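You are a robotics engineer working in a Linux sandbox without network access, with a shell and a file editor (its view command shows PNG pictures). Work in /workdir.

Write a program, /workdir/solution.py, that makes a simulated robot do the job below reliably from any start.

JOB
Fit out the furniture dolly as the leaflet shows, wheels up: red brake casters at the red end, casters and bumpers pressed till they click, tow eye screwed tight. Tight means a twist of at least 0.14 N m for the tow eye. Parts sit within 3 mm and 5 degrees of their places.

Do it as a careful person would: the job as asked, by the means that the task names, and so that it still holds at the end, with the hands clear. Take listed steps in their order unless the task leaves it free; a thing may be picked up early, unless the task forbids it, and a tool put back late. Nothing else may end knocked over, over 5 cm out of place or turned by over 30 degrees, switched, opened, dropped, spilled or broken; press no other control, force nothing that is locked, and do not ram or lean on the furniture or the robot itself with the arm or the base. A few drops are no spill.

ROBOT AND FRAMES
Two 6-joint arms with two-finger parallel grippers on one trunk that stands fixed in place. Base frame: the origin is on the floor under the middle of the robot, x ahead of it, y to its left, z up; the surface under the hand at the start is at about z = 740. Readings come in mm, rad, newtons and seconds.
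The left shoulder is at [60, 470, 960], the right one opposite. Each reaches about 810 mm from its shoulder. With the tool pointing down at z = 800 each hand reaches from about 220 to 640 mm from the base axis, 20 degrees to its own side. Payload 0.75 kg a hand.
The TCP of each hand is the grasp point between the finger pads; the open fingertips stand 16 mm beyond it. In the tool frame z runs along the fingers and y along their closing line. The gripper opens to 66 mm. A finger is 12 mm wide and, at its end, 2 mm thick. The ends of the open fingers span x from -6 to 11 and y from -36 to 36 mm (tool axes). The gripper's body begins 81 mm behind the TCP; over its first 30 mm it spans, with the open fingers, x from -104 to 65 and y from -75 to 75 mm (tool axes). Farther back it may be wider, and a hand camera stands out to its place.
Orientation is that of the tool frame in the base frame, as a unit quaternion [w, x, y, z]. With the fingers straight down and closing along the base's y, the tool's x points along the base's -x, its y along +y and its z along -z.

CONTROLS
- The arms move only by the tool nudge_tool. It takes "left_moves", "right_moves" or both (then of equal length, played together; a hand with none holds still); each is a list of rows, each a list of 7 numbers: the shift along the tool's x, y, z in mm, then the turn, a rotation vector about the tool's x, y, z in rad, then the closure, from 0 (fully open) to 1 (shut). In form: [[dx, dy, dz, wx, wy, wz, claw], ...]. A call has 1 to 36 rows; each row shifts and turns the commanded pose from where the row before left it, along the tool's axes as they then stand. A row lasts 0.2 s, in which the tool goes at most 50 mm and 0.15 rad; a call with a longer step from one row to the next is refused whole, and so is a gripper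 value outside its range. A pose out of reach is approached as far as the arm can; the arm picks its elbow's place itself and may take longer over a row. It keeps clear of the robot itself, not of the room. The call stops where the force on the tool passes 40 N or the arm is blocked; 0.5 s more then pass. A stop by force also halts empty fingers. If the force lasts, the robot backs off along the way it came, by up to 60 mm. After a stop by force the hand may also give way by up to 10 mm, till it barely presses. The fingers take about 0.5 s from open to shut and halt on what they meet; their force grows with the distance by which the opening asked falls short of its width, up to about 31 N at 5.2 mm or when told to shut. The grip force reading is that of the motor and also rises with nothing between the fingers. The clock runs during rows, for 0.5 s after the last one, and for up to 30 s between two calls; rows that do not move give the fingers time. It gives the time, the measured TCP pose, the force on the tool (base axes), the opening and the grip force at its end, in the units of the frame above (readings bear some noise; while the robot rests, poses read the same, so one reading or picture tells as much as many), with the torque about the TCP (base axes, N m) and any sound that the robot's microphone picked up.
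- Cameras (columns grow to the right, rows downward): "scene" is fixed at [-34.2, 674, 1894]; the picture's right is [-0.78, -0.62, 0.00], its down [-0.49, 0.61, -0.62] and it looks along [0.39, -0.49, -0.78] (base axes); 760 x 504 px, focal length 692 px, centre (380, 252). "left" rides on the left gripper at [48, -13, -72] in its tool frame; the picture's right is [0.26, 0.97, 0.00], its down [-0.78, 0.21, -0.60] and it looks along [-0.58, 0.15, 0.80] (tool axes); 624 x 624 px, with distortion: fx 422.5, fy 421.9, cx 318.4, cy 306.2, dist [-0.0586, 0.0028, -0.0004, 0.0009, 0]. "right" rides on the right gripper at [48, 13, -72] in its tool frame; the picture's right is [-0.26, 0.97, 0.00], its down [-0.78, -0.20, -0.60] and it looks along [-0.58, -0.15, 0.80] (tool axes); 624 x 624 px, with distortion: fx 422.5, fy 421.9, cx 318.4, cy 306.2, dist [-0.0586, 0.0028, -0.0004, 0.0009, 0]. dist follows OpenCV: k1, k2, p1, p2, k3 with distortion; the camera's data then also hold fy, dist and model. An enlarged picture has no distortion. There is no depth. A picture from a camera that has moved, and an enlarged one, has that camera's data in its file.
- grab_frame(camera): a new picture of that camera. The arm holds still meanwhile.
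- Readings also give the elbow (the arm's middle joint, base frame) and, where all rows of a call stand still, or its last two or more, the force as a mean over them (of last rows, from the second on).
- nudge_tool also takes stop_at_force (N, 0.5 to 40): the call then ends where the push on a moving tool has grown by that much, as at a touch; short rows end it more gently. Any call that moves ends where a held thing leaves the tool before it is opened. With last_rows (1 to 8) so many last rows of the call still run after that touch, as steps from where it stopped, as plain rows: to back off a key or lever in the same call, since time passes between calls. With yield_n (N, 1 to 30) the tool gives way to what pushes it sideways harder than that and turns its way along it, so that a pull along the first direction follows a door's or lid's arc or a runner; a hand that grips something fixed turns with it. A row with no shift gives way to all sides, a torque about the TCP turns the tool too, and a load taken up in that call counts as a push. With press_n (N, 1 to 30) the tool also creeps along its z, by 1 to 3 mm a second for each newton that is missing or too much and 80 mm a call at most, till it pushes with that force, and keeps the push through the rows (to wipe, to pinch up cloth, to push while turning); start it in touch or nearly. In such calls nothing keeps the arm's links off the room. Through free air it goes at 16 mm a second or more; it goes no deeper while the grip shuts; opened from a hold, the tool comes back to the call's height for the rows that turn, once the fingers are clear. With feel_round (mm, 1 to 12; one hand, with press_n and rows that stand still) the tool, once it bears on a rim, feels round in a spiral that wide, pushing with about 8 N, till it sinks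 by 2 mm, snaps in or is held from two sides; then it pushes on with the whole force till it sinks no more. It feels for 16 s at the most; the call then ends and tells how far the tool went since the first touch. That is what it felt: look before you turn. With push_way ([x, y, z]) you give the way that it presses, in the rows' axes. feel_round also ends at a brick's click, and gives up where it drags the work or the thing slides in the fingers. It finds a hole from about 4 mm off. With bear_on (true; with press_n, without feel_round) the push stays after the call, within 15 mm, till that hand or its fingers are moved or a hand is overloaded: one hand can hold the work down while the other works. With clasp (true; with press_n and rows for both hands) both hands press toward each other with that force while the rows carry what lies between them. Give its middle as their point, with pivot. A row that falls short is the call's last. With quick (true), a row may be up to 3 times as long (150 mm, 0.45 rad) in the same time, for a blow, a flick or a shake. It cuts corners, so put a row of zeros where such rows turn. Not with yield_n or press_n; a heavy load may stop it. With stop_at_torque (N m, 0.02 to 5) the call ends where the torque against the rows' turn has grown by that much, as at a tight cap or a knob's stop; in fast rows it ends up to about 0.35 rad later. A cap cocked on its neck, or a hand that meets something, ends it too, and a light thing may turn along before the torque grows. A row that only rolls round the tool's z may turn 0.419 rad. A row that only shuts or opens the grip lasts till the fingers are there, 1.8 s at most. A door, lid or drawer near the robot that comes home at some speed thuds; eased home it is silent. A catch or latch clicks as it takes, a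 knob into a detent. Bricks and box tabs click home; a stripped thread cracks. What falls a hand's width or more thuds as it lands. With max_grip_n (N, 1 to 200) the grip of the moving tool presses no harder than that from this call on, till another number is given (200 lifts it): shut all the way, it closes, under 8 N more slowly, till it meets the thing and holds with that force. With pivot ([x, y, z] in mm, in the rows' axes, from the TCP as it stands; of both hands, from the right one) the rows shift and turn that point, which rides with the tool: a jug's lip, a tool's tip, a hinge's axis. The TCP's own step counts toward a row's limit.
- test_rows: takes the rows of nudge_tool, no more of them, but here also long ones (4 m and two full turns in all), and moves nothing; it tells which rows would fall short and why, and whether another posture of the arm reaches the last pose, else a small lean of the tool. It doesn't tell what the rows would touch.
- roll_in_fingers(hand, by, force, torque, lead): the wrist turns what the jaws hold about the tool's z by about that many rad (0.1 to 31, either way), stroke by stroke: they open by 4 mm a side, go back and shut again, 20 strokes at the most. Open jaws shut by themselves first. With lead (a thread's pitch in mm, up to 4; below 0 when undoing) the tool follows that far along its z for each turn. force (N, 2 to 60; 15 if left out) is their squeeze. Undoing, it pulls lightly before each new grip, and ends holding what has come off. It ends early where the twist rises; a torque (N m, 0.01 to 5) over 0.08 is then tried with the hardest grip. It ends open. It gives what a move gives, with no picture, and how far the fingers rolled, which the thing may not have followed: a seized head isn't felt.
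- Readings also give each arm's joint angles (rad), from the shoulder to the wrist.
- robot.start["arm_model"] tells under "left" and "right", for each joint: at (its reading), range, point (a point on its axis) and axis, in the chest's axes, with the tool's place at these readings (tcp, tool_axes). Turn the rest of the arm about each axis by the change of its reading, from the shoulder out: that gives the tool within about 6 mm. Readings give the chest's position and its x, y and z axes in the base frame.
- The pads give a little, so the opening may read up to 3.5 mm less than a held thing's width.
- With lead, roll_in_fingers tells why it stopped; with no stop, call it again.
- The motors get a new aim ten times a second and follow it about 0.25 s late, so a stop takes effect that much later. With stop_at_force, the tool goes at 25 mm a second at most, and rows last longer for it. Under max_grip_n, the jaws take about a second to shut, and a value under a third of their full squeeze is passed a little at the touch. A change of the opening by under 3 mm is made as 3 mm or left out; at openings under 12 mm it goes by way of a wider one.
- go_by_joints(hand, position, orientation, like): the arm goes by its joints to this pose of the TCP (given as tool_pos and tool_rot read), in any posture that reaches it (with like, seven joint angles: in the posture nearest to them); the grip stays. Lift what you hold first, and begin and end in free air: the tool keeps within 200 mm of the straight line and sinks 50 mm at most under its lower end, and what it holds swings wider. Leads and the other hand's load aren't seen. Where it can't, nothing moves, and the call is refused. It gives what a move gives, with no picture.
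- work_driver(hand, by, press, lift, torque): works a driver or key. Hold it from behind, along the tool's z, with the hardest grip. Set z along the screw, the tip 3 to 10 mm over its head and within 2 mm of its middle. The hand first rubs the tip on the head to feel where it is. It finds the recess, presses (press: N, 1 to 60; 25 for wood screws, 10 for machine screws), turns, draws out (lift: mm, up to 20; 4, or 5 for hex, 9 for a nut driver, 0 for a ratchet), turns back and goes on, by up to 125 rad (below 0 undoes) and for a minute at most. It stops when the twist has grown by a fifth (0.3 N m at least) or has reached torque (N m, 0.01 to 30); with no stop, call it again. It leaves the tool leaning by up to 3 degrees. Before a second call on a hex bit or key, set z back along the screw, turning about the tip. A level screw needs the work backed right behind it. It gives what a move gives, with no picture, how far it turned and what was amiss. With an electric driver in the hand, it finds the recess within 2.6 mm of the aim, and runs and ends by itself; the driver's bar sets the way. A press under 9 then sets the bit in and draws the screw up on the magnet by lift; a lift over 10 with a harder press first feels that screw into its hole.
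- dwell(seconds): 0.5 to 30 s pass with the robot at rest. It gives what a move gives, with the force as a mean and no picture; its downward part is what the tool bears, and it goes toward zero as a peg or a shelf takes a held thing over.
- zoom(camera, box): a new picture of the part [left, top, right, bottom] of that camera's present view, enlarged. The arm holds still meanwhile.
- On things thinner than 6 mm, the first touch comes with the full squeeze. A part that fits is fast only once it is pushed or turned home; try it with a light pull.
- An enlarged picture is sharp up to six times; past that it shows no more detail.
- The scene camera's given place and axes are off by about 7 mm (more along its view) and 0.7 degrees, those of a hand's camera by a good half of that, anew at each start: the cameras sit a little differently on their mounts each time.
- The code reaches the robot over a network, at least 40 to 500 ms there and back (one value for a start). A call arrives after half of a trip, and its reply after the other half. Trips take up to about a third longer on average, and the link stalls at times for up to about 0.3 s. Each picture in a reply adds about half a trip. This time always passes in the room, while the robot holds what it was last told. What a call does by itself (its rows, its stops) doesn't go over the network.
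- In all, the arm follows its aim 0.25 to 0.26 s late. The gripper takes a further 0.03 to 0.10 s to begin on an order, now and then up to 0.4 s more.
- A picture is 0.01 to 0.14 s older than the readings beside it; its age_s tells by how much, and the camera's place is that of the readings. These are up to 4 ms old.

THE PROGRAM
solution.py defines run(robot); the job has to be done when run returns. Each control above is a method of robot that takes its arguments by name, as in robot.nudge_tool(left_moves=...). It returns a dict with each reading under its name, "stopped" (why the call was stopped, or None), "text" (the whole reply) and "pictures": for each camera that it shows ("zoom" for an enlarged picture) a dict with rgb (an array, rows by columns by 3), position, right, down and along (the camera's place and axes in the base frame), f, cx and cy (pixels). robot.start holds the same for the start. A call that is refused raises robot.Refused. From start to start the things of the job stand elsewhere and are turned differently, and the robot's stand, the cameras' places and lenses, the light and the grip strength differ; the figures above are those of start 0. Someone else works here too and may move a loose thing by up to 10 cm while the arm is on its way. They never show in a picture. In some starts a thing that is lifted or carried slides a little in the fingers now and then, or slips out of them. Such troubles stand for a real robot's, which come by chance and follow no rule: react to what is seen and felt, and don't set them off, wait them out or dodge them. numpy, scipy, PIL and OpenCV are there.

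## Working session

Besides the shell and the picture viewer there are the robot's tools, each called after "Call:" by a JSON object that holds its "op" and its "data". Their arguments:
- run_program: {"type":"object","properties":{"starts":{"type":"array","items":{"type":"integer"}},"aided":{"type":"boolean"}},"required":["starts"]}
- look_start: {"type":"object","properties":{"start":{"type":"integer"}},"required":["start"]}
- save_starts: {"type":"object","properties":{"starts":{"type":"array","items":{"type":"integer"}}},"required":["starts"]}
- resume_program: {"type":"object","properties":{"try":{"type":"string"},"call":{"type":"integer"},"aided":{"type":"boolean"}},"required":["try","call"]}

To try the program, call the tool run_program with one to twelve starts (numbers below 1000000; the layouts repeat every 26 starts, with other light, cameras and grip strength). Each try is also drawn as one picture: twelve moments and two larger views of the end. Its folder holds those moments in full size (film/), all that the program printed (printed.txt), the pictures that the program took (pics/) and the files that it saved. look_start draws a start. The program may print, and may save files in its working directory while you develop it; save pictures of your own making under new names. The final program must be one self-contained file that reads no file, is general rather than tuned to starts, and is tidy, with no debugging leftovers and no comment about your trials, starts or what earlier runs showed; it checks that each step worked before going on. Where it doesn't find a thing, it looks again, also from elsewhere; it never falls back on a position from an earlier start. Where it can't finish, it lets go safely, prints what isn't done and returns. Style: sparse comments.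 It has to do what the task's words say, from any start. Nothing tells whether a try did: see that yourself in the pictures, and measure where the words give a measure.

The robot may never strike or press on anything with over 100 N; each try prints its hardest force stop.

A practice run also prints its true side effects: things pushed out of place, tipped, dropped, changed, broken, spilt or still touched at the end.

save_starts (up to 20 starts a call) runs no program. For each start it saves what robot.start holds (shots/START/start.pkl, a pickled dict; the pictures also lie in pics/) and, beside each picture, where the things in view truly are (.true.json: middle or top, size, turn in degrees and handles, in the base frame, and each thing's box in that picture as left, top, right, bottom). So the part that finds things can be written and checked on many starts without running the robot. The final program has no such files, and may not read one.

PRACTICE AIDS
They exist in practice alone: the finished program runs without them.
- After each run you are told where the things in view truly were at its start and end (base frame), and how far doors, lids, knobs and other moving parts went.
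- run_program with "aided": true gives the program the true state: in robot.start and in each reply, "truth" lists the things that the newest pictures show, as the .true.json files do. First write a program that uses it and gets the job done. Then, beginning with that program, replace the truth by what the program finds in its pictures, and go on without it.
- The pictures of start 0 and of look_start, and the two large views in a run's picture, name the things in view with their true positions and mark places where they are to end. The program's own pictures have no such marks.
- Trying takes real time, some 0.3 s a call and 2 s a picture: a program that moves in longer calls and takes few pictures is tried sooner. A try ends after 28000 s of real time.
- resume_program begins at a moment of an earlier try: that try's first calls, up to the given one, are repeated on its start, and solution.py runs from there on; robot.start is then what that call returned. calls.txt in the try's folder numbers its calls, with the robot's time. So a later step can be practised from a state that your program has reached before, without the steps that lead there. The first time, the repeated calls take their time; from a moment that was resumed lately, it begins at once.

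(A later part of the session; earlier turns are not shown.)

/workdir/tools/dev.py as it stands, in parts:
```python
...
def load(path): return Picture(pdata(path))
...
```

Call:
{"op": "run_program", "data": {"starts": [26,29,30,31,32,34], "aided": true}}

```text
start 26: the program ran to its end; ended at 1615 s after 739 calls; force stops 0; side effects: dolly bushing3 on the floor; picture: runs/018_start26/film.png
truly, at the start (base frame, mm): dolly frame middle [535.0, 15.0, 760.0], turned -1.0 degrees; caster bushing middle [692.0, 365.0, 759.0], turned -130.0 degrees; caster bushing middle [398.0, 342.0, 759.0], turned -112.0 degrees; caster bushing middle [391.0, 171.0, 759.0], turned 13.0 degrees; caster bushing middle [540.0, 183.0, 759.0], turned -171.0 degrees; plain caster middle [455.0, -199.0, 784.0], turned 19.0 degrees; plain caster middle [511.0, -323.0, 756.0], turned 61.0 degrees; brake caster middle [539.0, -170.0, 784.0], turned 19.0 degrees; brake caster middle [562.0, -236.0, 784.0], turned 19.0 degrees; end bumper middle [359.0, 268.0, 753.0], turned -73.0 degrees; end bumper middle [348.0, -181.0, 753.0], turned 22.0 degrees; tow eye middle [579.0, 283.0, 789.0], turned -88.0 degrees; caster wheel middle [466.0, -195.0, 817.0], turned to -0.0 degrees (shut 0.0, open 360.0); caster wheel middle [541.0, -170.0, 817.0], turned to 0.0 degrees (shut 0.0, open 360.0); caster wheel middle [564.0, -236.0, 817.0], turned to 0.0 degrees (shut 0.0, open 360.0); caster block middle [502.0, -220.0, 757.0], turned -71.0 degrees
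truly, at the end (base frame, mm): dolly frame middle [414.0, 60.0, 760.0], turned -22.0 degrees; caster bushing middle [692.0, 365.0, 759.0], turned -130.0 degrees; caster bushing middle [398.0, 342.0, 759.0], turned -112.0 degrees; caster bushing middle [540.0, 183.0, 759.0], turned -171.0 degrees; plain caster middle [455.0, -199.0, 784.0], turned 19.0 degrees; plain caster middle [511.0, -323.0, 756.0], turned 61.0 degrees; brake caster middle [539.0, -170.0, 784.0], turned 19.0 degrees; brake caster middle [562.0, -236.0, 784.0], turned 19.0 degrees; end bumper middle [274.0, 117.0, 775.0], turned -22.0 degrees; end bumper middle [555.0, 2.0, 775.0], turned 158.0 degrees; tow eye middle [579.0, 283.0, 789.0], turned -88.0 degrees; worn brake middle [380.0, -525.0, 756.0], turned 90.0 degrees; tension knob middle [380.0, -620.0, 752.0], turned 90.0 degrees; scrap tray middle [530.0, -422.0, 754.0], turned -90.0 degrees; film dispenser stand middle [505.0, -575.0, 817.0], turned -90.0 degrees; caster wheel middle [466.0, -195.0, 817.0], turned to -0.0 degrees (shut 0.0, open 360.0)
truly, parts that move: caster wheel turns from 0 (shut) to 360 (open) degrees: -0 at the start, -0 to -0 on the way, -0 at the end; caster wheel turns from 0 (shut) to 360 (open) degrees: 0 at the start, 0 to 0 on the way, 0 at the end; caster wheel turns from 0 (shut) to 360 (open) degrees: 0 at the start, 0 to 0 on the way, 0 at the end; caster wheel turns from 0 (shut) to 360 (open) degrees: 0 at the start, 0 to 0 on the way, -0 at the end; caster wheel turns from 0 (shut) to 360 (open) degrees: 0 at the start, 0 to 0 on the way, 0 at the end
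Not done: the tow eye; a bushing at the plain end; a bushing at the plain end; a bushing at the red end; a bushing at the red end; a plain caster at the plain end; a plain caster at the plain end; a brake caster at the red end; a brake caster at the red end

start 29: the program ran to its end; ended at 1475 s after 771 calls; force stops 0; side effects: none; picture: runs/018_start29/film.png
truly, at the start (base frame, mm): dolly frame middle [550.0, 127.0, 760.0], turned -83.0 degrees; caster bushing middle [330.0, 296.0, 759.0], turned 49.0 degrees; caster bushing middle [333.0, 104.0, 759.0], turned -39.0 degrees; caster bushing middle [627.0, 438.0, 764.0], turned 91.0 degrees; caster bushing middle [410.0, 350.0, 759.0], turned -2.0 degrees; plain caster middle [504.0, -147.0, 784.0], turned -3.0 degrees; plain caster middle [500.0, -216.0, 784.0], turned -3.0 degrees; brake caster middle [593.0, -151.0, 784.0], turned -3.0 degrees; brake caster middle [590.0, -221.0, 784.0], turned -3.0 degrees; end bumper middle [377.0, 440.0, 753.0], turned -83.0 degrees; end bumper middle [367.0, -114.0, 753.0], turned -95.0 degrees; tow eye middle [600.0, 375.0, 789.0], turned -95.0 degrees; caster wheel middle [515.0, -147.0, 817.0], turned to -0.0 degrees (shut 0.0, open 360.0); bushing block middle [545.0, 380.0, 757.0], turned -95.0 degrees; caster wheel middle [512.0, -217.0, 817.0], turned to -0.0 degrees (shut 0.0, open 360.0); caster wheel middle [595.0, -152.0, 817.0], turned to 0.0 degrees (shut 0.0, open 360.0)
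truly, at the end (base frame, mm): dolly frame middle [427.0, 66.0, 760.0], turned -70.0 degrees; caster bushing middle [460.0, 212.0, 772.0], turned -32.0 degrees; caster bushing middle [548.0, -22.0, 772.0], turned -57.0 degrees; caster bushing middle [305.0, 154.0, 772.0], turned -176.0 degrees; caster bushing middle [393.0, -80.0, 772.0], turned -122.0 degrees; plain caster middle [307.0, 156.0, 801.0], turned 50.0 degrees; plain caster middle [462.0, 214.0, 801.0], turned 50.0 degrees; brake caster middle [403.0, -74.0, 801.0], turned 30.0 degrees; brake caster middle [557.0, -16.0, 801.0], turned 33.0 degrees; end bumper middle [373.0, 208.0, 775.0], turned 111.0 degrees; end bumper middle [480.0, -76.0, 775.0], turned -70.0 degrees; tow eye middle [349.0, 37.0, 796.0], turned -110.0 degrees; worn brake middle [380.0, -425.0, 756.0], turned 90.0 degrees; tension knob middle [380.0, -520.0, 752.0], turned 90.0 degrees; top hub middle [380.0, -610.0, 756.0], turned 90.0 degrees; film dispenser stand middle [505.0, -475.0, 817.0], turned -90.0 degrees
truly, parts that move: caster wheel turns from 0 (shut) to 360 (open) degrees: -0 at the start, -0 to -0 on the way, -0 at the end; caster wheel turns from 0 (shut) to 360 (open) degrees: -0 at the start, -0 to -0 on the way, -0 at the end; caster wheel turns from 0 (shut) to 360 (open) degrees: 0 at the start, 0 to 0 on the way, 0 at the end; caster wheel turns from 0 (shut) to 360 (open) degrees: -0 at the start, -0.3 to -0 on the way, -0.3 at the end; caster wheel turns from 0 (shut) to 360 (open) degrees: 0 at the start, 0 to 0 on the way, 0 at the end; caster wheel turns from 0 (shut) to 360 (open) degrees: -0 at the start, -0 to -0 on the way, -0 at the end; caster wheel turns from 0 (shut) to 360 (open) degrees: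 0 at the start, 0 to 0 on the way, 0 at the end; caster wheel turns from 0 (shut) to 360 (open) degrees: 0 at the start, 0 to 0 on the way, 0 at the end
The dolly is fitted out.

start 30: the program ran to its end; ended at 1988 s after 1099 calls; force stops 0; side effects: none; picture: runs/018_start30/film.png
truly, at the start (base frame, mm): dolly frame middle [555.0, 27.0, 760.0], turned 86.0 degrees; caster bushing middle [360.0, 291.0, 759.0], turned -104.0 degrees; caster bushing middle [367.0, 212.0, 759.0], turned -158.0 degrees; caster bushing middle [308.0, 231.0, 759.0], turned 60.0 degrees; caster bushing middle [548.0, 368.0, 751.0], turned 0.0 degrees; plain caster middle [536.0, -241.0, 784.0], turned 27.0 degrees; plain caster middle [568.0, -303.0, 784.0], turned 27.0 degrees; brake caster middle [616.0, -200.0, 784.0], turned 27.0 degrees; brake caster middle [648.0, -263.0, 784.0], turned 27.0 degrees; end bumper middle [377.0, 111.0, 753.0], turned 25.0 degrees; end bumper middle [361.0, -153.0, 753.0], turned -92.0 degrees; tow eye middle [550.0, 279.0, 789.0], turned -95.0 degrees; bushing block middle [496.0, 284.0, 757.0], turned -95.0 degrees; caster wheel middle [547.0, -236.0, 817.0], turned to -0.0 degrees (shut 0.0, open 360.0); caster wheel middle [578.0, -298.0, 817.0], turned to -0.0 degrees (shut 0.0, open 360.0); caster wheel middle [618.0, -199.0, 817.0], turned to 0.0 degrees (shut 0.0, open 360.0)
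truly, at the end (base frame, mm): dolly frame middle [360.0, -21.0, 760.0], turned 100.0 degrees; caster bushing middle [299.0, -158.0, 772.0], turned 83.0 degrees; caster bushing middle [421.0, 116.0, 772.0], turned 69.0 degrees; caster bushing middle [463.0, -131.0, 772.0], turned 136.0 degrees; caster bushing middle [258.0, 88.0, 772.0], turned -8.0 degrees; plain caster middle [465.0, -130.0, 801.0], turned 19.0 degrees; plain caster middle [302.0, -156.0, 801.0], turned 39.0 degrees; brake caster middle [264.0, 99.0, 801.0], turned 60.0 degrees; brake caster middle [427.0, 126.0, 801.0], turned 61.0 degrees; end bumper middle [335.0, 129.0, 775.0], turned 100.0 degrees; end bumper middle [385.0, -171.0, 775.0], turned 100.0 degrees; tow eye middle [442.0, -8.0, 796.0], turned -80.0 degrees; worn brake middle [330.0, -525.0, 756.0], turned 90.0 degrees; tension knob middle [330.0, -620.0, 752.0], turned 90.0 degrees; scrap tray middle [480.0, -422.0, 754.0], turned -90.0 degrees; film dispenser stand middle [455.0, -575.0, 817.0], turned -90.0 degrees
truly, parts that move: caster wheel turns from 0 (shut) to 360 (open) degrees: -0 at the start, -0 to -0 on the way, -0 at the end; caster wheel turns from 0 (shut) to 360 (open) degrees: -0 at the start, -0 to -0 on the way, -0 at the end; caster wheel turns from 0 (shut) to 360 (open) degrees: 0 at the start, 0 to 0 on the way, 0 at the end; caster wheel turns from 0 (shut) to 360 (open) degrees: -0 at the start, -0 to -0 on the way, -0 at the end; caster wheel turns from 0 (shut) to 360 (open) degrees: 0 at the start, 0 to 0 on the way, 0 at the end; caster wheel turns from 0 (shut) to 360 (open) degrees: -0 at the start, -0 to -0 on the way, -0 at the end; caster wheel turns from 0 (shut) to 360 (open) degrees: 0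 at the start, 0 to 0 on the way, 0 at the end; caster wheel turns from 0 (shut) to 360 (open) degrees: -0 at the start, -0 to -0 on the way, -0 at the end
The dolly is fitted out.

start 31: the program ran to its end; ended at 255 s after 110 calls; force stops 0; side effects: none; picture: runs/018_start31/film.png
truly, at the start (base frame, mm): dolly frame middle [510.0, -75.0, 760.0], turned -90.0 degrees; caster bushing middle [619.0, 267.0, 759.0], turned -1.0 degrees; caster bushing middle [669.0, -91.0, 759.0], turned -169.0 degrees; caster bushing middle [423.0, 204.0, 759.0], turned 22.0 degrees; caster bushing middle [408.0, 145.0, 759.0], turned -1.0 degrees; plain caster middle [572.0, -292.0, 784.0], turned -13.0 degrees; plain caster middle [507.0, -371.0, 756.0], turned -12.0 degrees; brake caster middle [660.0, -312.0, 784.0], turned -13.0 degrees; brake caster middle [618.0, -403.0, 779.0], turned 88.0 degrees; end bumper middle [348.0, -11.0, 753.0], turned -2.0 degrees; end bumper middle [418.0, -335.0, 753.0], turned -165.0 degrees; tow eye middle [636.0, 162.0, 789.0], turned -97.0 degrees; caster wheel middle [584.0, -294.0, 817.0], turned to 0.0 degrees (shut 0.0, open 360.0); caster wheel middle [512.0, -406.0, 753.0], turned to 0.0 degrees (shut 0.0, open 360.0); caster wheel middle [662.0, -312.0, 817.0], turned to 0.0 degrees (shut 0.0, open 360.0); caster wheel middle [619.0, -399.0, 812.0], turned to 0.0 degrees (shut 0.0, open 360.0)
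truly, at the end (base frame, mm): dolly frame middle [510.0, -75.0, 760.0], turned -90.0 degrees; caster bushing middle [619.0, 267.0, 759.0], turned -1.0 degrees; caster bushing middle [669.0, -91.0, 759.0], turned -169.0 degrees; caster bushing middle [423.0, 204.0, 759.0], turned 22.0 degrees; caster bushing middle [408.0, 145.0, 759.0], turned -1.0 degrees; plain caster middle [572.0, -292.0, 784.0], turned -13.0 degrees; plain caster middle [507.0, -371.0, 756.0], turned -12.0 degrees; brake caster middle [660.0, -312.0, 784.0], turned -13.0 degrees; brake caster middle [618.0, -403.0, 779.0], turned 88.0 degrees; end bumper middle [510.0, 77.0, 775.0], turned 90.0 degrees; end bumper middle [510.0, -227.0, 775.0], turned -90.0 degrees; tow eye middle [636.0, 162.0, 789.0], turned -97.0 degrees; worn brake middle [380.0, -625.0, 756.0], turned 90.0 degrees; caster wheel middle [512.0, -406.0, 753.0], turned to 0.0 degrees (shut 0.0, open 360.0); scrap tray middle [530.0, -522.0, 754.0], turned -90.0 degrees; caster wheel middle [584.0, -294.0, 817.0], turned to 0.0 degrees (shut 0.0, open 360.0)
truly, parts that move: caster wheel turns from 0 (shut) to 360 (open) degrees: 0 at the start, 0 to 0 on the way, 0 at the end; caster wheel turns from 0 (shut) to 360 (open) degrees: 0 at the start, 0 to 0 on the way, 0 at the end; caster wheel turns from 0 (shut) to 360 (open) degrees: 0 at the start, 0 to 0 on the way, 0 at the end; caster wheel turns from 0 (shut) to 360 (open) degrees: 0 at the start, 0 to 0 on the way, 0 at the end; caster wheel turns from 0 (shut) to 360 (open) degrees: 0 at the start, 0 to 0 on the way, 0 at the end
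Not done: the tow eye; a bushing at the plain end; a bushing at the plain end; a bushing at the red end; a bushing at the red end; a plain caster at the plain end; a plain caster at the plain end; a brake caster at the red end; a brake caster at the red end

start 32: the program ran to its end; ended at 1312 s after 579 calls; force stops 0; side effects: none; picture: runs/018_start32/film.png
truly, at the start (base frame, mm): dolly frame middle [505.0, 60.0, 760.0], turned -1.0 degrees; caster bushing middle [365.0, 240.0, 759.0], turned 111.0 degrees; caster bushing middle [574.0, 256.0, 759.0], turned 93.0 degrees; caster bushing middle [391.0, 391.0, 759.0], turned 154.0 degrees; caster bushing middle [483.0, 319.0, 764.0], turned 83.0 degrees; plain caster middle [462.0, -142.0, 784.0], turned 23.0 degrees; plain caster middle [489.0, -207.0, 784.0], turned 23.0 degrees; brake caster middle [545.0, -108.0, 784.0], turned 23.0 degrees; brake caster middle [572.0, -172.0, 784.0], turned 23.0 degrees; end bumper middle [449.0, 235.0, 753.0], turned 10.0 degrees; end bumper middle [374.0, -162.0, 753.0], turned -26.0 degrees; tow eye middle [595.0, 384.0, 789.0], turned -90.0 degrees; caster wheel middle [473.0, -138.0, 817.0], turned to -0.0 degrees (shut 0.0, open 360.0); caster wheel middle [547.0, -107.0, 817.0], turned to 0.0 degrees (shut 0.0, open 360.0); caster wheel middle [500.0, -203.0, 817.0], turned to -0.0 degrees (shut 0.0, open 360.0); caster block middle [511.0, -160.0, 757.0], turned -67.0 degrees
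truly, at the end (base frame, mm): dolly frame middle [440.0, 46.0, 760.0], turned 5.0 degrees; caster bushing middle [309.0, 117.0, 772.0], turned -36.0 degrees; caster bushing middle [323.0, -47.0, 772.0], turned 61.0 degrees; caster bushing middle [572.0, -26.0, 772.0], turned -13.0 degrees; caster bushing middle [558.0, 139.0, 772.0], turned 48.0 degrees; plain caster middle [309.0, 119.0, 801.0], turned 63.0 degrees; plain caster middle [325.0, -46.0, 801.0], turned 45.0 degrees; brake caster middle [567.0, 132.0, 801.0], turned -35.0 degrees; brake caster middle [580.0, -17.0, 801.0], turned 45.0 degrees; end bumper middle [289.0, 32.0, 775.0], turned -175.0 degrees; end bumper middle [592.0, 59.0, 775.0], turned -175.0 degrees; worn brake middle [380.0, -425.0, 756.0], turned 90.0 degrees; tension knob middle [380.0, -520.0, 752.0], turned 90.0 degrees; top hub middle [380.0, -610.0, 756.0], turned 90.0 degrees; film dispenser stand middle [505.0, -475.0, 817.0], turned -90.0 degrees; caster wheel middle [315.0, 130.0, 834.0], turned to 0.2 degrees (shut 0.0, open 360.0)
truly, parts that move: caster wheel turns from 0 (shut) to 360 (open) degrees: -0 at the start, -0 to -0 on the way, -0 at the end; caster wheel turns from 0 (shut) to 360 (open) degrees: 0 at the start, 0 to 0 on the way, 0 at the end; caster wheel turns from 0 (shut) to 360 (open) degrees: -0 at the start, -0 to -0 on the way, 0 at the end; caster wheel turns from 0 (shut) to 360 (open) degrees: 0 at the start, 0 to 0 on the way, 0 at the end; caster wheel turns from 0 (shut) to 360 (open) degrees: 0 at the start, 0 to 0.2 on the way, 0.2 at the end; caster wheel turns from 0 (shut) to 360 (open) degrees: -0 at the start, -0 to -0 on the way, -0 at the end; caster wheel turns from 0 (shut) to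 360 (open) degrees: 0 at the start, 0 to 0 on the way, 0 at the end; caster wheel turns from 0 (shut) to 360 (open) degrees: 0 at the start, 0 to 0 on the way, 0 at the end
The dolly is fitted out.

start 34: the program ran to its end; ended at 1739 s after 581 calls; force stops 0; side effects: none; picture: runs/018_start34/film.png
truly, at the start (base frame, mm): dolly frame middle [456.0, 92.0, 760.0], turned -91.0 degrees; caster bushing middle [679.0, 243.0, 759.0], turned 44.0 degrees; caster bushing middle [302.0, 66.0, 759.0], turned 148.0 degrees; caster bushing middle [637.0, 173.0, 759.0], turned -37.0 degrees; caster bushing middle [424.0, 422.0, 759.0], turned 133.0 degrees; plain caster middle [575.0, -134.0, 784.0], turned -19.0 degrees; plain caster middle [552.0, -200.0, 784.0], turned -19.0 degrees; brake caster middle [659.0, -164.0, 784.0], turned -19.0 degrees; brake caster middle [636.0, -230.0, 784.0], turned -19.0 degrees; end bumper middle [337.0, 318.0, 753.0], turned 60.0 degrees; end bumper middle [428.0, -156.0, 753.0], turned 119.0 degrees; tow eye middle [554.0, 329.0, 789.0], turned -92.0 degrees; bushing block middle [499.0, 331.0, 757.0], turned -92.0 degrees; caster wheel middle [586.0, -138.0, 817.0], turned to -0.0 degrees (shut 0.0, open 360.0); caster wheel middle [562.0, -204.0, 817.0], turned to -0.0 degrees (shut 0.0, open 360.0); caster block middle [599.0, -180.0, 757.0], turned -109.0 degrees
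truly, at the end (base frame, mm): dolly frame middle [426.0, 33.0, 760.0], turned -118.0 degrees; caster bushing middle [679.0, 243.0, 759.0], turned 44.0 degrees; caster bushing middle [302.0, 66.0, 759.0], turned 148.0 degrees; caster bushing middle [637.0, 173.0, 759.0], turned -37.0 degrees; caster bushing middle [424.0, 422.0, 759.0], turned 133.0 degrees; plain caster middle [575.0, -134.0, 784.0], turned -19.0 degrees; plain caster middle [552.0, -200.0, 784.0], turned -19.0 degrees; brake caster middle [659.0, -164.0, 784.0], turned -19.0 degrees; brake caster middle [636.0, -230.0, 784.0], turned -19.0 degrees; end bumper middle [496.0, 168.0, 775.0], turned -117.0 degrees; end bumper middle [405.0, -186.0, 753.0], turned 114.0 degrees; tow eye middle [554.0, 329.0, 789.0], turned -92.0 degrees; worn brake middle [330.0, -475.0, 756.0], turned 90.0 degrees; tension knob middle [330.0, -570.0, 752.0], turned 90.0 degrees; film dispenser stand middle [455.0, -525.0, 817.0], turned -90.0 degrees; scrap tray middle [480.0, -372.0, 754.0], turned -90.0 degrees
truly, parts that move: caster wheel turns from 0 (shut) to 360 (open) degrees: -0 at the start, -0 to -0 on the way, -0 at the end; caster wheel turns from 0 (shut) to 360 (open) degrees: -0 at the start, -0 to -0 on the way, -0 at the end; caster wheel turns from 0 (shut) to 360 (open) degrees: -0 at the start, -0 to -0 on the way, -0 at the end; caster wheel turns from 0 (shut) to 360 (open) degrees: 0 at the start, 0 to 0 on the way, 0 at the end; caster wheel turns from 0 (shut) to 360 (open) degrees: 0 at the start, 0 to 0 on the way, 0 at the end
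Not done: the bumper at the red end; the tow eye; a bushing at the plain end; a bushing at the plain end; a bushing at the red end; a bushing at the red end; a plain caster at the plain end; a plain caster at the plain end; a brake caster at the red end; a brake caster at the red end
```

```bash
cd /workdir; for s in 26 31 34; do echo "=== $s"; grep -v -E "^ *[0-9]+ +[0-9]+ +(\. |lower|trim|grip|first|next)" runs/018_start$s/trace.txt | cut -c1-170 | awk '{k=$0; sub(/^ *[0-9]+ +[0-9]+ +/,"",k); if(c[k]++<2) print}' | head -90; done
```

```text
=== 26
   0    0  survey 
   0    0   scene_views 
   5    8   scene_views = 
   5    8   find_frame  = True
  18   50  frame (534,12,0|-1/0) edges 253.5 400.5 missing [] cpu 65
  18   50     caster block(501,-223,-1|109/0)
  18   50     bushing block(485,268,-0|-90/0)
  18   50     bumper(322,258,-0|108/1)
  18   50     bushing(353,161,28|-1/0)
  18   50     bushing(360,332,28|-0/0)
  18   50     bushing(648,351,28|-0/0)
  18   50     eye(537,270,34|92/1)
  18   50     bumper(357,266,-0|107/1)
  18   50     bushing(539,181,28|1/0)
  18   50     plain caster(710,-213,17|-121/93)
  18   50     brake caster(529,-176,33|18/0)
  18   50     plain caster(454,-208,32|22/2)
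  18   50     tray(528,-425,-0|3/1)
  18   50     brake caster(551,-244,33|25/0)
  18   50  left [-0.9 -0.2 -0.1  3.6 -0.5 -0.6] [-2.3  2.2 -1.  -0.9 -2.3  1.4] [-0.1  0.1  0.1]
  18   50  right [-0.  -0.2  0.3  0.1 -0.9  1.3] [-3.  -2.  -0.9  1.6 -4.1  2.1] [0.2 0.1 0.1]
  18   50  === fill bumper cpu 65
  18   50  cheapest seat[-152, 0] = (0.5 bumper(357,266,-0|107/1))
  18   50  take bumper(357,266,-0|107/1) True
  28  101  press_home L (381,16,22|179/0) seat[-152, 0]
  28  101   enter L (381,16,22|179/0)
  28  101    approach L (381,16,22|179/0) 22.0
  38  122    stir: rad -1.0 tan 0.3 h 5.4 0.4deg F [-0.7  1.3  1.4] open 33.1
  38  122   enter = (381,17,22|179/0)
  41  126     HEARD snap
  44  129   sits L bumper(381,17,22|179/0) seat[-152, 0] = -0.1
  44  129  press_home = True
  44  129  === fill bumper cpu 68
  44  129  cheapest seat[152, 0] = (inf bumper(322,258,-0|108/1))
  44  129  shift_frame seat[152, 0] inf
  44  129   cheapest seat[152, 0] = (1.2 bumper(322,258,-0|108/1))
  44  129   slide_frame (534,12,0|-1/0)->(414,-18,0|20/0)['(32,82,-696|180/148)', '(-76,-82,-697|-0/164)']
  65  179  shift_frame = True
  65  179  === fill bumper cpu 70
  65  179  cheapest seat[152, 0] = (1.3 bumper(322,258,-0|108/1))
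  65  179  take bumper(322,258,-0|108/1) True
  67  182  !! Trouble take the bumper is not where it was
  67  182  empty_hands 
  69  186  === fill bumper cpu 72
  71  188  scene_views 
  76  195  scene_views = 
 113  291  cheapest seat[152, 0] = (9.1 bumper(347,-201,-1|22/0))
 113  291  shift_frame seat[152, 0] 9.1
 113  291   cheapest seat[152, 0] = (1.4 bumper(347,-201,-1|22/0))
 113  291   take bushing(353,161,28|-1/0) False
 123  314   set_down L (288,324,28|-150/0)
 134  337      HEARD thud, thud
 134  337   slide_frame (415,-17,0|19/0)->(415,58,0|-23/0)['(70,82,-696|180/164)', '(-73,-82,-696|-0/180)']
 156  384  shift_frame = True
 156  384  === fill bumper cpu 101
 156  384  cheapest seat[152, 0] = (1.5 bumper(347,-201,-1|22/0))
 156  384  take bumper(347,-201,-1|22/0) True
 164  396  press_home R (555,-1,22|158/0) seat[152, 0]
 164  396   enter R (555,-1,22|158/0)
 164  396    approach R (555,-1,22|158/0) 22.0
 173  416   enter = (555,-0,22|158/0)
 179  423     HEARD snap
 182  427   sits R bumper(555,-0,22|158/0) seat[152, 0] = 0.6
 182  427  press_home = True
 182  427  === fill eye cpu 103
 182  427  cheapest seat[0, -82] = (2.6 eye(472,276,36|-87/0))
 182  427  take eye(472,276,36|-87/0) True
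 185  438  !! Trouble take the eye is not where it was
 185  438  empty_hands 
 187  442  === fill eye cpu 105
 249  571  === fill eye cpu 126
 311  704  === fill eye cpu 150
 370  827  === fill eye cpu 172
 431  954  === fill eye cpu 195
 492 1082  === fill eye cpu 218
 551 1205  === fill eye cpu 241
 608 1324  cheapest seat[0, -82] = (2.6 eye(467,-274,35|166/0))
 608 1324  take eye(467,-274,35|166/0) True
 610 1330  !! Trouble take the eye is not where it was
 612 1334  === fill eye cpu 265
 673 1468  === fill eye cpu 288
 739 1615  END cpu 311
=== 31
   0    0  survey 
   0    0   scene_views 
   5    8   scene_views = 
   5    8   find_frame  = True
  18   51  frame (512,-76,0|-90/0) edges 298.5 286.5 missing ['tray'] cpu 34
  18   51     caster block(604,-334,-1|77/0)
  18   51     bushing block(582,170,-0|-97/0)
  18   51     brake caster(649,-310,33|-10/0)
  18   51     bumper(421,-335,-1|15/0)
  18   51     bumper(349,-12,-0|-2/0)
  18   51     bushing(670,-92,28|0/0)
  18   51     bushing(409,144,28|1/0)
  18   51     bushing(620,267,28|0/0)
  18   51     bushing(424,204,27|2/1)
  18   51     brake caster(621,-415,30|89/0)
  18   51     eye(637,162,34|84/1)
  18   51     plain caster(543,-501,30|-1/0)
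  18   51     plain caster(572,-291,33|-12/0)
  18   51  left [-0.2 -0.2  0.1  0.5 -0.7 -2.8] [-0.8 -0.6 -1.1  2.8 -1.8  6.9] [0.  0.1 0.1]
  18   51  right [-0.1  0.2 -0.   0.6 -1.   2.1] [-0.6 -3.   1.9  1.2 -1.6  3. ] [0.  0.3 0.3]
  18   51  === fill bumper cpu 34
  18   51  cheapest seat[152, 0] = (0.0 bumper(421,-335,-1|15/0))
  18   51  take bumper(421,-335,-1|15/0) True
  28   92  press_home R (512,-228,22|90/0) seat[152, 0]
  28   92   enter R (512,-228,22|90/0)
  28   92    approach R (512,-228,22|90/0) 22.0
  36  108   enter = (512,-228,22|90/0)
  39  111     HEARD snap
  42  115   sits R bumper(512,-228,22|90/0) seat[152, 0] = 0.7
  42  115  press_home = True
  42  115  === fill bumper cpu 37
  42  115  cheapest seat[-152, 0] = (1.4 bumper(349,-12,-0|-2/0))
  42  115  take bumper(349,-12,-0|-2/0) True
  51  132  press_home L (511,77,22|90/0) seat[-152, 0]
  51  132   enter L (511,77,22|90/0)
  51  132    approach L (511,77,22|90/0) 22.0
  60  150   enter = (512,76,22|90/0)
  64  155     HEARD snap
  67  158   sits L bumper(512,76,22|90/0) seat[-152, 0] = 0.0
  67  158  press_home = True
  67  158  === fill eye cpu 39
  67  158  cheapest seat[0, -82] = (inf eye(637,162,34|84/1))
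  67  158  shift_frame seat[0, -82] inf
  67  158   cheapest seat[0, -82] = (inf eye(637,162,34|84/1))
  67  158  shift_frame = False
  67  158  take eye(637,162,34|84/1) True
  69  169  !! Trouble take the eye cannot be reached
  69  169  empty_hands 
  71  172  === fill eye cpu 44
  71  172  cheapest seat[0, -82] = (inf eye(637,163,36|83/1))
  71  172  shift_frame seat[0, -82] inf
  71  172   cheapest seat[0, -82] = (inf eye(637,163,36|83/1))
  71  172  shift_frame = False
  71  172  take eye(637,163,36|83/1) True
  73  177  !! Trouble take the eye cannot be reached
  73  177  empty_hands 
  75  180  === fill eye cpu 48
  75  180  cheapest seat[0, -82] = (inf eye(637,163,36|83/0))
  75  180   cheapest seat[0, -82] = (inf eye(637,163,36|83/0))
  75  180  take eye(637,163,36|83/0) True
  79  188  === fill eye cpu 52
  79  188  cheapest seat[0, -82] = (inf eye(637,163,37|83/0))
  79  188   cheapest seat[0, -82] = (inf eye(637,163,37|83/0))
  79  188  take eye(637,163,37|83/0) True
  83  196  === fill eye cpu 57
  83  196  take eye(637,163,37|83/0) True
  87  204  === fill eye cpu 62
  91  212  === fill eye cpu 67
  95  221  === fill eye cpu 72
  95  221  cheapest seat[0, -82] = (inf eye(637,163,38|83/0))
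  95  221   cheapest seat[0, -82] = (inf eye(637,163,38|83/0))
  95  221  take eye(637,163,38|83/0) True
  99  230  === fill eye cpu 77
  99  230  take eye(637,163,38|83/0) True
 103  239  === fill eye cpu 82
 103  239  cheapest seat[0, -82] = (inf eye(637,163,38|83/1))
 103  239   cheapest seat[0, -82] = (inf eye(637,163,38|83/1))
 103  239  take eye(637,163,38|83/1) True
 110  255  END cpu 87
=== 34
   0    0  survey 
   0    0   scene_views 
   5    9   scene_views = 
   5    9   find_frame  = True
  75  262  frame (451,93,0|-91/0) edges 262.5 619.5 missing ['brake caster', 'plain caster', 'bushing', 'eye'] cpu 126
  75  262     tray(478,-370,-7|0/2)
  75  262     caster block(503,339,-0|88/0)
  75  262     bushing(632,177,28|-0/0)
  75  262     bushing(674,245,29|-2/1)
  75  262     bumper(343,293,40|-29/90)
  75  262     bushing(418,424,29|1/2)
  75  262     bushing block(413,288,0|33/0)
  75  262     bumper(682,524,40|159/90)
  75  262  left [-1.5 -0.3  0.2  4.2  3.2  1.4] [ 5.1  3.  -0.  -5.6  3.2  3.3] [ 0.3 -0.4 -0.3]
  75  262  right [ 0.3  0.2  0.  -0.  -0.7  0.7] [-5.  -1.   0.9 -1.1  2.7  5.7] [ 0.1 -0.  -0. ]
  75  262  === fill bumper cpu 126
  75  262  cheapest seat[-152, 0] = (7.6 bumper(682,524,40|159/90))
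  75  262  shift_frame seat[-152, 0] 7.6
  75  262   cheapest seat[-152, 0] = (10.9 bumper(682,524,40|159/90))
  75  262   cheapest seat[-152, 0] = (9.9 bumper(682,524,40|159/90))
  75  262   cheapest seat[-152, 0] = (7.0 bumper(682,524,40|159/90))
  75  262   cheapest seat[-152, 0] = (7.6 bumper(682,524,40|159/90))
  75  262   cheapest seat[-152, 0] = (6.1 bumper(682,524,40|159/90))
  75  262   cheapest seat[-152, 0] = (11.4 bumper(682,524,40|159/90))
  75  262   cheapest seat[-152, 0] = (7.0 bumper(682,524,40|159/90))
  75  262   cheapest seat[-152, 0] = (4.6 bumper(682,524,40|159/90))
  75  262   slide_frame (451,93,0|-91/0)->(436,48,0|-105/0)['(-73,-82,-696|-0/180)', '(105,-82,-696|0/164)']
  96  309  shift_frame = True
  96  309  === fill bumper cpu 133
  96  309  cheapest seat[-152, 0] = (4.5 bumper(682,524,40|159/90))
  96  309  take bumper(682,524,40|159/90) True
  98  314  !! Trouble take the bumper is not where it was
  98  314  empty_hands 
 100  318  === fill bumper cpu 134
 102  320  scene_views 
 107  332  scene_views = 
 138  454  cheapest seat[-152, 0] = (10.7 bumper(343,293,40|-29/90))
 138  454  shift_frame seat[-152, 0] 10.7
 138  454   cheapest seat[-152, 0] = (9.9 bumper(343,293,40|-29/90))
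 138  454   cheapest seat[-152, 0] = (5.8 bumper(343,293,40|-29/90))
 138  454   slide_frame (436,49,0|-104/0)->(421,34,0|-118/0)['(-67,-82,-696|180/180)', '(78,82,-699|180/148)']
 156  502  shift_frame = True
 156  502  === fill bumper cpu 203
 156  502  cheapest seat[-152, 0] = (5.8 bumper(343,293,40|-29/90))
 156  502  take bumper(343,293,40|-29/90) True
 158  507  !! Trouble take the bumper is not where it was
 158  507  empty_hands 
 160  511  === fill bumper cpu 204
 222  719  cheapest seat[-152, 0] = (0.4 bumper(333,316,-0|61/1))
 222  719  take bumper(333,316,-0|61/1) True
 227  728  !! Trouble take the bumper is not between the fingers
 229  730  === fill bumper cpu 298
 229  730  cheapest seat[-152, 0] = (2.8 bumper(332,318,-0|61/1))
 229  730  take bumper(332,318,-0|61/1) True
 238  744  press_home L (491,169,22|-117/0) seat[-152, 0]
 238  744   enter L (491,169,22|-117/0)
 238  744    approach L (491,169,22|-117/0) 22.0
 246  761   enter = (490,170,22|-117/0)
 250  766     HEARD snap
 253  770   sits L bumper(490,170,22|-117/0) seat[-152, 0] = 0.3
 253  770  press_home = True
 253  770  === fill bumper cpu 303
 253  770  cheapest seat[152, 0] = (inf bumper(603,563,17|63/90))
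 253  770  shift_frame seat[152, 0] inf
 253  770   cheapest seat[152, 0] = (inf bumper(603,563,17|63/90))
 253  770  shift_frame = False
 253  770  take bumper(603,563,17|63/90) True
 257  786  === fill bumper cpu 312
 282  867  cheapest seat[152, 0] = (inf bumper(635,220,17|142/90))
 282  867  shift_frame seat[152, 0] inf
 282  867   cheapest seat[152, 0] = (inf bumper(635,220,17|142/90))
 282  867  shift_frame = False
 282  867  take bumper(635,220,17|142/90) True
 287  888  === fill bumper cpu 356
 346 1066  cheapest seat[152, 0] = (inf bumper(650,141,17|138/90))
 346 1066   cheapest seat[152, 0] = (inf bumper(650,141,17|138/90))
 346 1066  take bumper(650,141,17|138/90) True
 351 1085  === fill bumper cpu 435
 368 1127  cheapest seat[152, 0] = (inf bumper(527,261,40|-105/90))
 368 1127   cheapest seat[152, 0] = (inf bumper(527,261,40|-105/90))
 368 1127  take bumper(527,261,40|-105/90) True
 373 1150  === fill bumper cpu 457
 393 1206  cheapest seat[152, 0] = (5.0 bumper(554,257,40|90/90))
 393 1206  take bumper(554,257,40|90/90) True
 398 1223  === fill bumper cpu 478
 459 1393  === fill bumper cpu 543
 520 1568  === fill bumper cpu 612
 581 1739  END cpu 678
```

```bash
cd /workdir; cat tools/mont.py; ls runs/018_start26/pics | head -24; head -42 runs/018_start26/trace.txt | cut -c1-150; for f in runs/018_start26/pics/00[1-5]*.json; do python3 -c "
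import json,sys; d=json.load(open('$f')); print('$f'[-22:],{k:v for k,v in d.items() if k in('position','along','f','cx','cy','width','height','right','fy','dist')})"; done
```

```text
import sys
from PIL import Image, ImageDraw
# mont.py cols scale files...
cols=int(sys.argv[1]); sc=float(sys.argv[2]); ims=[Image.open(f).convert('RGB') for f in sys.argv[3:]]
ims=[i.resize((int(i.width*sc),int(i.height*sc)),Image.LANCZOS) for i in ims]
w=max(i.width for i in ims);h=max(i.height for i in ims)
W=Image.new('RGB',(w*cols,h*((len(ims)+cols-1)//cols)))
for k,i in enumerate(ims):
    ImageDraw.Draw(i).text((3,3),sys.argv[3+k].split('/')[-1],fill=(0,255,255)); W.paste(i,(k%cols*w,k//cols*h))
W.save('/tmp/a.png')
000_left.json
000_left.png
000_right.json
000_right.png
000_scene.json
000_scene.png
003_scene.json
003_scene.png
004_zoom.json
004_zoom.png
005_zoom.json
005_zoom.png
006_zoom.json
006_zoom.png
009_left.json
009_left.png
012_left.json
012_left.png
015_left.json
015_left.png
020_right.json
020_right.png
022_right.json
022_right.png
   0    0  survey 
   0    0   scene_views 
   5    8   scene_views = 
   5    8   find_frame  = True
   7   15   . frame 0.98/730 moved [40.7  7.5 -0.4] 5deg true[-6, -5, 0]/0
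   9   20   . frame 0.99/669 moved [ 1.1 -5.7 -1.7] 0deg true[6, 11, 2]/0
  11   27   . frame 0.99/438 moved [ 0.5  0.9 -0.9] 0deg true[7, 7, 1]/0
  14   38   . frame 0.95/690 moved [ 3.   7.1 -2.4] 2deg true[4, 0, 2]/0
  16   43   . frame 0.99/678 moved [-0.6  0.8  0.5] 0deg true[2, 2, -1]/0
  18   50   . frame 0.95/352 moved [-0.1 -0.3 -0.6] 0deg true[1, 3, 1]/0
  18   50   . bushing block 0.29/49 moved [-16.   10.   -2.9] 2deg 
  18   50   . bushing 0.05/4 moved [ 6.5 -9.7  0.4] 0deg true[31, 20, 0]/0
  18   50   . caster block 0.12/38 moved [-13.8 -10.9  -3.3] 15deg true[65, 15, 3]/0
  18   50   . plain caster 0.64/80 moved [ 3.7 -6.6 -1.3] 6deg true[-1, 8, 2]/0
  18   50  frame (534,12,0|-1/0) edges 253.5 400.5 missing [] cpu 65
  18   50     caster block(501,-223,-1|109/0)
  18   50     bushing block(485,268,-0|-90/0)
  18   50     bumper(322,258,-0|108/1)
  18   50     bushing(353,161,28|-1/0)
  18   50     bushing(360,332,28|-0/0)
  18   50     bushing(648,351,28|-0/0)
  18   50     eye(537,270,34|92/1)
  18   50     bumper(357,266,-0|107/1)
  18   50     bushing(539,181,28|1/0)
  18   50     plain caster(710,-213,17|-121/93)
  18   50     brake caster(529,-176,33|18/0)
  18   50     plain caster(454,-208,32|22/2)
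  18   50     tray(528,-425,-0|3/1)
  18   50     brake caster(551,-244,33|25/0)
  18   50  left [-0.9 -0.2 -0.1  3.6 -0.5 -0.6] [-2.3  2.2 -1.  -0.9 -2.3  1.4] [-0.1  0.1  0.1]
  18   50  right [-0.  -0.2  0.3  0.1 -0.9  1.3] [-3.  -2.  -0.9  1.6 -4.1  2.1] [0.2 0.1 0.1]
  18   50  === fill bumper cpu 65
  18   50  cheapest seat[-152, 0] = (0.5 bumper(357,266,-0|107/1))
  18   50  take bumper(357,266,-0|107/1) True
  18   50   first  = (0.5 left grip15)
  21   92   . bumper 0.37/67 moved [10.6  0.1  0.4] 2deg true[26, 9, 0]/0
  21   92   . bushing 0.03/2 moved [ 7.3 -1.4 -1.2] 0deg true[30, 12, 1]/0
  21   92   . bumper 1.00/254 moved [ 0.8  0.3 -0.6] 1deg true[1, 2, 1]/0
  21   92   . bumper 1.00/232 moved [-0.1  0.   0.6] 1deg true[1, 2, 0]/0
  21   92   first  = (0.5 left grip15)
  23   95   . bumper 0.87/343 moved [0.6 0.2 0.1] 1deg true[0, 2, 0]/0
  25   98   trim 1 [0.4 1.5 0.1] -> [ 0.4 -0.1  0.7]
26/pics/003_scene.json {'position': [-930.3, -1275.4, 1995.6], 'right': [0.7005, -0.7137, 0.0], 'along': [0.6149, 0.6036, -0.5075], 'f': 692.4, 'cx': 380.0, 'cy': 252.0}
t26/pics/004_zoom.json {'position': [-930.3, -1275.4, 1995.6], 'right': [0.7005, -0.7137, 0.0], 'along': [0.6149, 0.6036, -0.5075], 'f': 2643.6, 'cx': -1.8, 'cy': -26.7}
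t26/pics/005_zoom.json {'position': [-930.3, -1275.4, 1995.6], 'right': [0.7005, -0.7137, 0.0], 'along': [0.6149, 0.6036, -0.5075], 'f': 2972.9, 'cx': 279.1, 'cy': 116.7}
```

```bash
cd /workdir; sed -n 110,202p src/f_search.py; sed -n 85,159p src/a_geom.py
```

```text
        miss = (self.tones[at] - tones(np.minimum(shaded(paint, normal), 250 / self.light))) / width
        miss[..., 0] *= np.where((miss[..., 0] > 0) & (paint == PAINT_INDEX["table"]), 1.7, 1)
        return np.sum(miss * miss, -1) / 2 + np.where(paint == PAINT_INDEX["steel"], 2.0, 0.5 * (paint != PAINT_INDEX["table"]))

    def gain(self, paint, normal, at=np.s_[:]):
        return np.clip((self.unexplained[at] - np.minimum(self.misfit(paint, normal, at), 6.2)) / 3, -1, 1) * self.usable[at]

    def explain(self, kind, pose):
        self.usable &= ~outline_mask(self.picture, [(SHAPES[kind], pose)], 1)[::self.STEP, ::self.STEP]

    def seeds(self, looks, inside, count):
        """Pixels where a patch of the telling colour is, within the area asked for."""
        points = self.picture.on_level(self.pixels, TABLE + 25)
        allowed = inside(points) & self.usable
        if not allowed.any():
            return []
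        scale = self.picture.f[0] / np.median(np.linalg.norm(points[allowed] - self.picture.pose.p, axis=1))
        size = max(3, int(looks.size * scale / self.STEP))
        patch = ndimage.gaussian_filter(np.maximum(self.gain(looks.paint, EZ), 0), size / 3.5) * allowed
        familiar, usable = (ndimage.uniform_filter(a.astype(np.float32), size + int(110 * scale / self.STEP))
                            for a in ((self.unexplained < 4) & self.usable, self.usable))
        patch *= np.clip(familiar / (usable + 0.01) * 3 - 0.5, 0, 1) if looks.size < 200 else 1
        peaks = np.flatnonzero((patch == ndimage.maximum_filter(patch, size)) & (patch > 0.12))
        return self.pixels.reshape(-1, 2)[peaks[np.argsort(-patch.flat[peaks])][:count]]

    def match(self, kind, pose, play):
        """Shift a thing by up to `play` mm to where its colours explain the most; gives the merit and the pose."""
        picture, looks = self.picture, LOOKS[kind]
        outline = picture.project(pose @ looks.corners)
        low, high = outline.min(0), outline.max(0)
        step = max(math.sqrt(np.prod(high - low)) / (36 if kind == "frame" else 20), 1)
        pixels = pixel_grid(low - 2 * step, high + 2.5 * step, step)
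        depth, paint, normal = cast([(SHAPES[kind], pose)], picture.pose.p, unit(picture.rays(pixels.reshape(-1, 2))) @ picture.pose.R.T)
        body = np.isfinite(depth).reshape(pixels.shape[:2])
        rim = (ndimage.binary_dilation(body, iterations=2) & ~body).ravel()
        body, pixels = body.ravel(), pixels.reshape(-1, 2)
        anchor = pose @ looks.patch
        scale = picture.f[0] / norm(anchor - picture.pose.p)
        if body.sum() < 20:
            return -1.0, pose

        def cells(chosen, shifts):
            at = np.rint((pixels[chosen] + shifts[:, None]) / self.STEP).astype(int)
            return np.clip(at[..., 1], 0, self.bare.shape[0] - 1), np.clip(at[..., 0], 0, self.bare.shape[1] - 1)

        shift = np.zeros(2)
        for reach in (play * scale, play * scale / 3.5):
            shifts = shift + pixel_grid((-3, -3), (4, 4), 1).reshape(-1, 2) * reach / 3
            at = cells(body, shifts)
            merit = (self.gain(paint[body], normal[body], at) * (self.depth[at] > depth[body] - 8)).sum(1)
            merit -= np.maximum(self.gain(looks.paint, EZ, cells(rim, shifts)), 0).sum(1)
            shift = shifts[merit.argmax()]
        area = (step / scale) ** 2
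        return merit.max() * area, pose.moved(picture.on_level(picture.project(anchor) + shift, anchor[2]) - anchor)

    def trace(self, kind, pose, play):
        """The same by a thing's edges, for those as grey as the table."""
        picture, anchor = self.picture, pose @ LOOKS[kind].patch
        sight = anchor - picture.pose.p
        for score, R in slide(picture, SHAPES[kind], pose, play * picture.f[0] / norm(sight), self.known, points=70):
            return score, pose.moved(picture.on_level(picture.project(picture.pose.p + R @ sight), anchor[2]) - anchor)
        return -1.0, pose

    def best_of(self, kind, guesses, play):
        """The pose among the guesses that both colours and edges bear out best."""
        if kind == "eye":
            fits = [find_eye(self.picture, guesses, play, self.known)]
        else:
            place = self.trace if kind == "plain caster" else self.match
            ranked, fits = sorted((place(kind, guess, play) for guess in guesses), key=lambda match: -match[0]), []
            for k, (merit, pose) in enumerate(ranked):
                alike = sum(np.allclose(pose.R[2], other.R[2], atol=0.1) for _, other in ranked[:k])
                if merit > max(0.75 * ranked[0][0], 0) and alike < 2 + (k < 3):
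                    fits.append(refine(self.picture, SHAPES[kind], pose, spread((8, 8, 1.5), 1, 10), self.known))
        for fit in fits:
            fit.merit = self.match(kind, fit.pose, 1.5)[0]
            fit.rank = math.sqrt(max(fit.merit, 0)) * fit.score ** 2
        return max(fits, key=lambda fit: fit.rank, default=Fit(guesses[0]))

    def search(self, kind, inside, count, holes=(), level=lambda point: TABLE):
        """Fits of a kind of thing: upright in the given holes, and resting wherever its colour shows."""
        picture, looks = self.picture, LOOKS[kind]
        fits = [self.best_of(kind, [Pose(hole, turn(EZ * yaw)) for yaw in looks.yaws(Pose())], 5)
                for hole in holes if picture.shows(picture.project(hole), 12)]
        for seed in self.seeds(looks, inside, count):
            for support in {TABLE, float(level(picture.on_level(seed, TABLE + RAIL_TOP + 12)))}:
                guesses = []
                for stance in looks.stances[kind in CASTERS and support > TABLE:]:
                    spot = picture.on_level(seed, support + (stance @ looks.patch)[2])
                    guesses += [Pose(spot, turn(EZ * yaw) @ stance.R) @ Pose(-looks.patch) for yaw in looks.yaws(stance)]
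                fit = self.best_of(kind, guesses, 0.25 * looks.size + 15)
                fits += [fit] * bool(abs(level(fit.pose.p) - support) < 20)
        return [fit for fit in fits if fit.rank > 0 and inside(fit.pose.p)]
    def toward(self, other, share):
        step = turn(rotvec(other.R @ self.R.T) * share)
        return Pose(self.p + share * (other.p - self.p), step @ self.R)

    @property
    def yaw(self):
        return heading(self.R[:, 0])


def flat(x, y, yaw=0.0, z=TABLE):
    return Pose((x, y, z), turn(EZ * yaw))


class Picture:
    """A camera picture with its lens and the camera's pose as given."""

    def __init__(self, data):
        self.rgb = np.asarray(data["rgb"])[..., :3].astype(np.float32)
        u, _, v = np.linalg.svd(np.array([data["right"], data["down"], data["along"]], float).T)
        self.given = Pose(data["position"], u @ v)
        self.pose = self.given
        self.f = vec(data["f"], data.get("fy", data["f"]))
        self.centre = vec(data["cx"], data["cy"]) - 0.5
        self.dist = np.array(data.get("dist", np.zeros(5)), float)
        self.size = vec(self.rgb.shape[1], self.rgb.shape[0])
        self.hidden = np.zeros(self.rgb.shape[:2], bool)
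        self.blurs = {}

    def pixels(self, points):
        """Pixels of points given in the camera's own axes."""
        depth = np.maximum(points[..., 2], 1.0)
        x, y = np.clip(points[..., 0] / depth, -2, 2), np.clip(points[..., 1] / depth, -2, 2)
        r = np.minimum(x * x + y * y, 2.5)
        k1, k2, p1, p2, k3 = self.dist
        gain = 1 + r * (k1 + r * (k2 + r * k3))
        xy = np.stack([x * gain + 2 * p1 * x * y + p2 * (r + 2 * x * x),
                       y * gain + 2 * p2 * x * y + p1 * (r + 2 * y * y)], -1)
        return xy * self.f + self.centre

    def project(self, points):
        return self.pixels(self.pose.inv() @ points)

    def rays(self, pixels):
        """Directions of pixels in the camera's own axes."""
        want = np.asarray(pixels, float)
        ray = np.concatenate([(want - self.centre) / self.f, np.ones(want.shape[:-1] + (1,))], -1)
        for _ in range(4 if self.dist.any() else 0):
            ray[..., :2] += (want - self.pixels(ray)) / self.f
        return ray

    def on_level(self, pixels, z):
        ray = self.rays(pixels) @ self.pose.R.T
        return self.pose.p + ray * ((z - self.pose.p[2]) / np.minimum(ray[..., 2:], -1e-3))

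    def shows(self, pixels, margin=3):
        inside = np.all((pixels >= margin) & (pixels <= self.size - 1 - margin), -1)
        at = np.clip(np.rint(pixels), 0, self.size - 1).astype(int)
        return inside & ~self.hidden[at[..., 1], at[..., 0]]

    def blurred(self, sigma):
        if sigma not in self.blurs:
            self.blurs[sigma] = cv2.GaussianBlur(self.rgb, (0, 0), sigma)
        return self.blurs[sigma]

    def colours(self, pixels, sigma=0.7):
        return sample(self.blurred(sigma), pixels)


def sample(image, pixels):
    at = np.asarray(pixels, np.float32)
    count = at.size // 2
    grid = np.zeros((-(-max(count, 1) // 512) * 512, 2), np.float32)
    grid[:count] = at.reshape(-1, 2)
    out = cv2.remap(image, grid.reshape(-1, 512, 2), None, cv2.INTER_LINEAR, borderMode=cv2.BORDER_REPLICATE)
    return out.reshape((-1,) + image.shape[2:])[:count].reshape(at.shape[:-1] + image.shape[2:])
```

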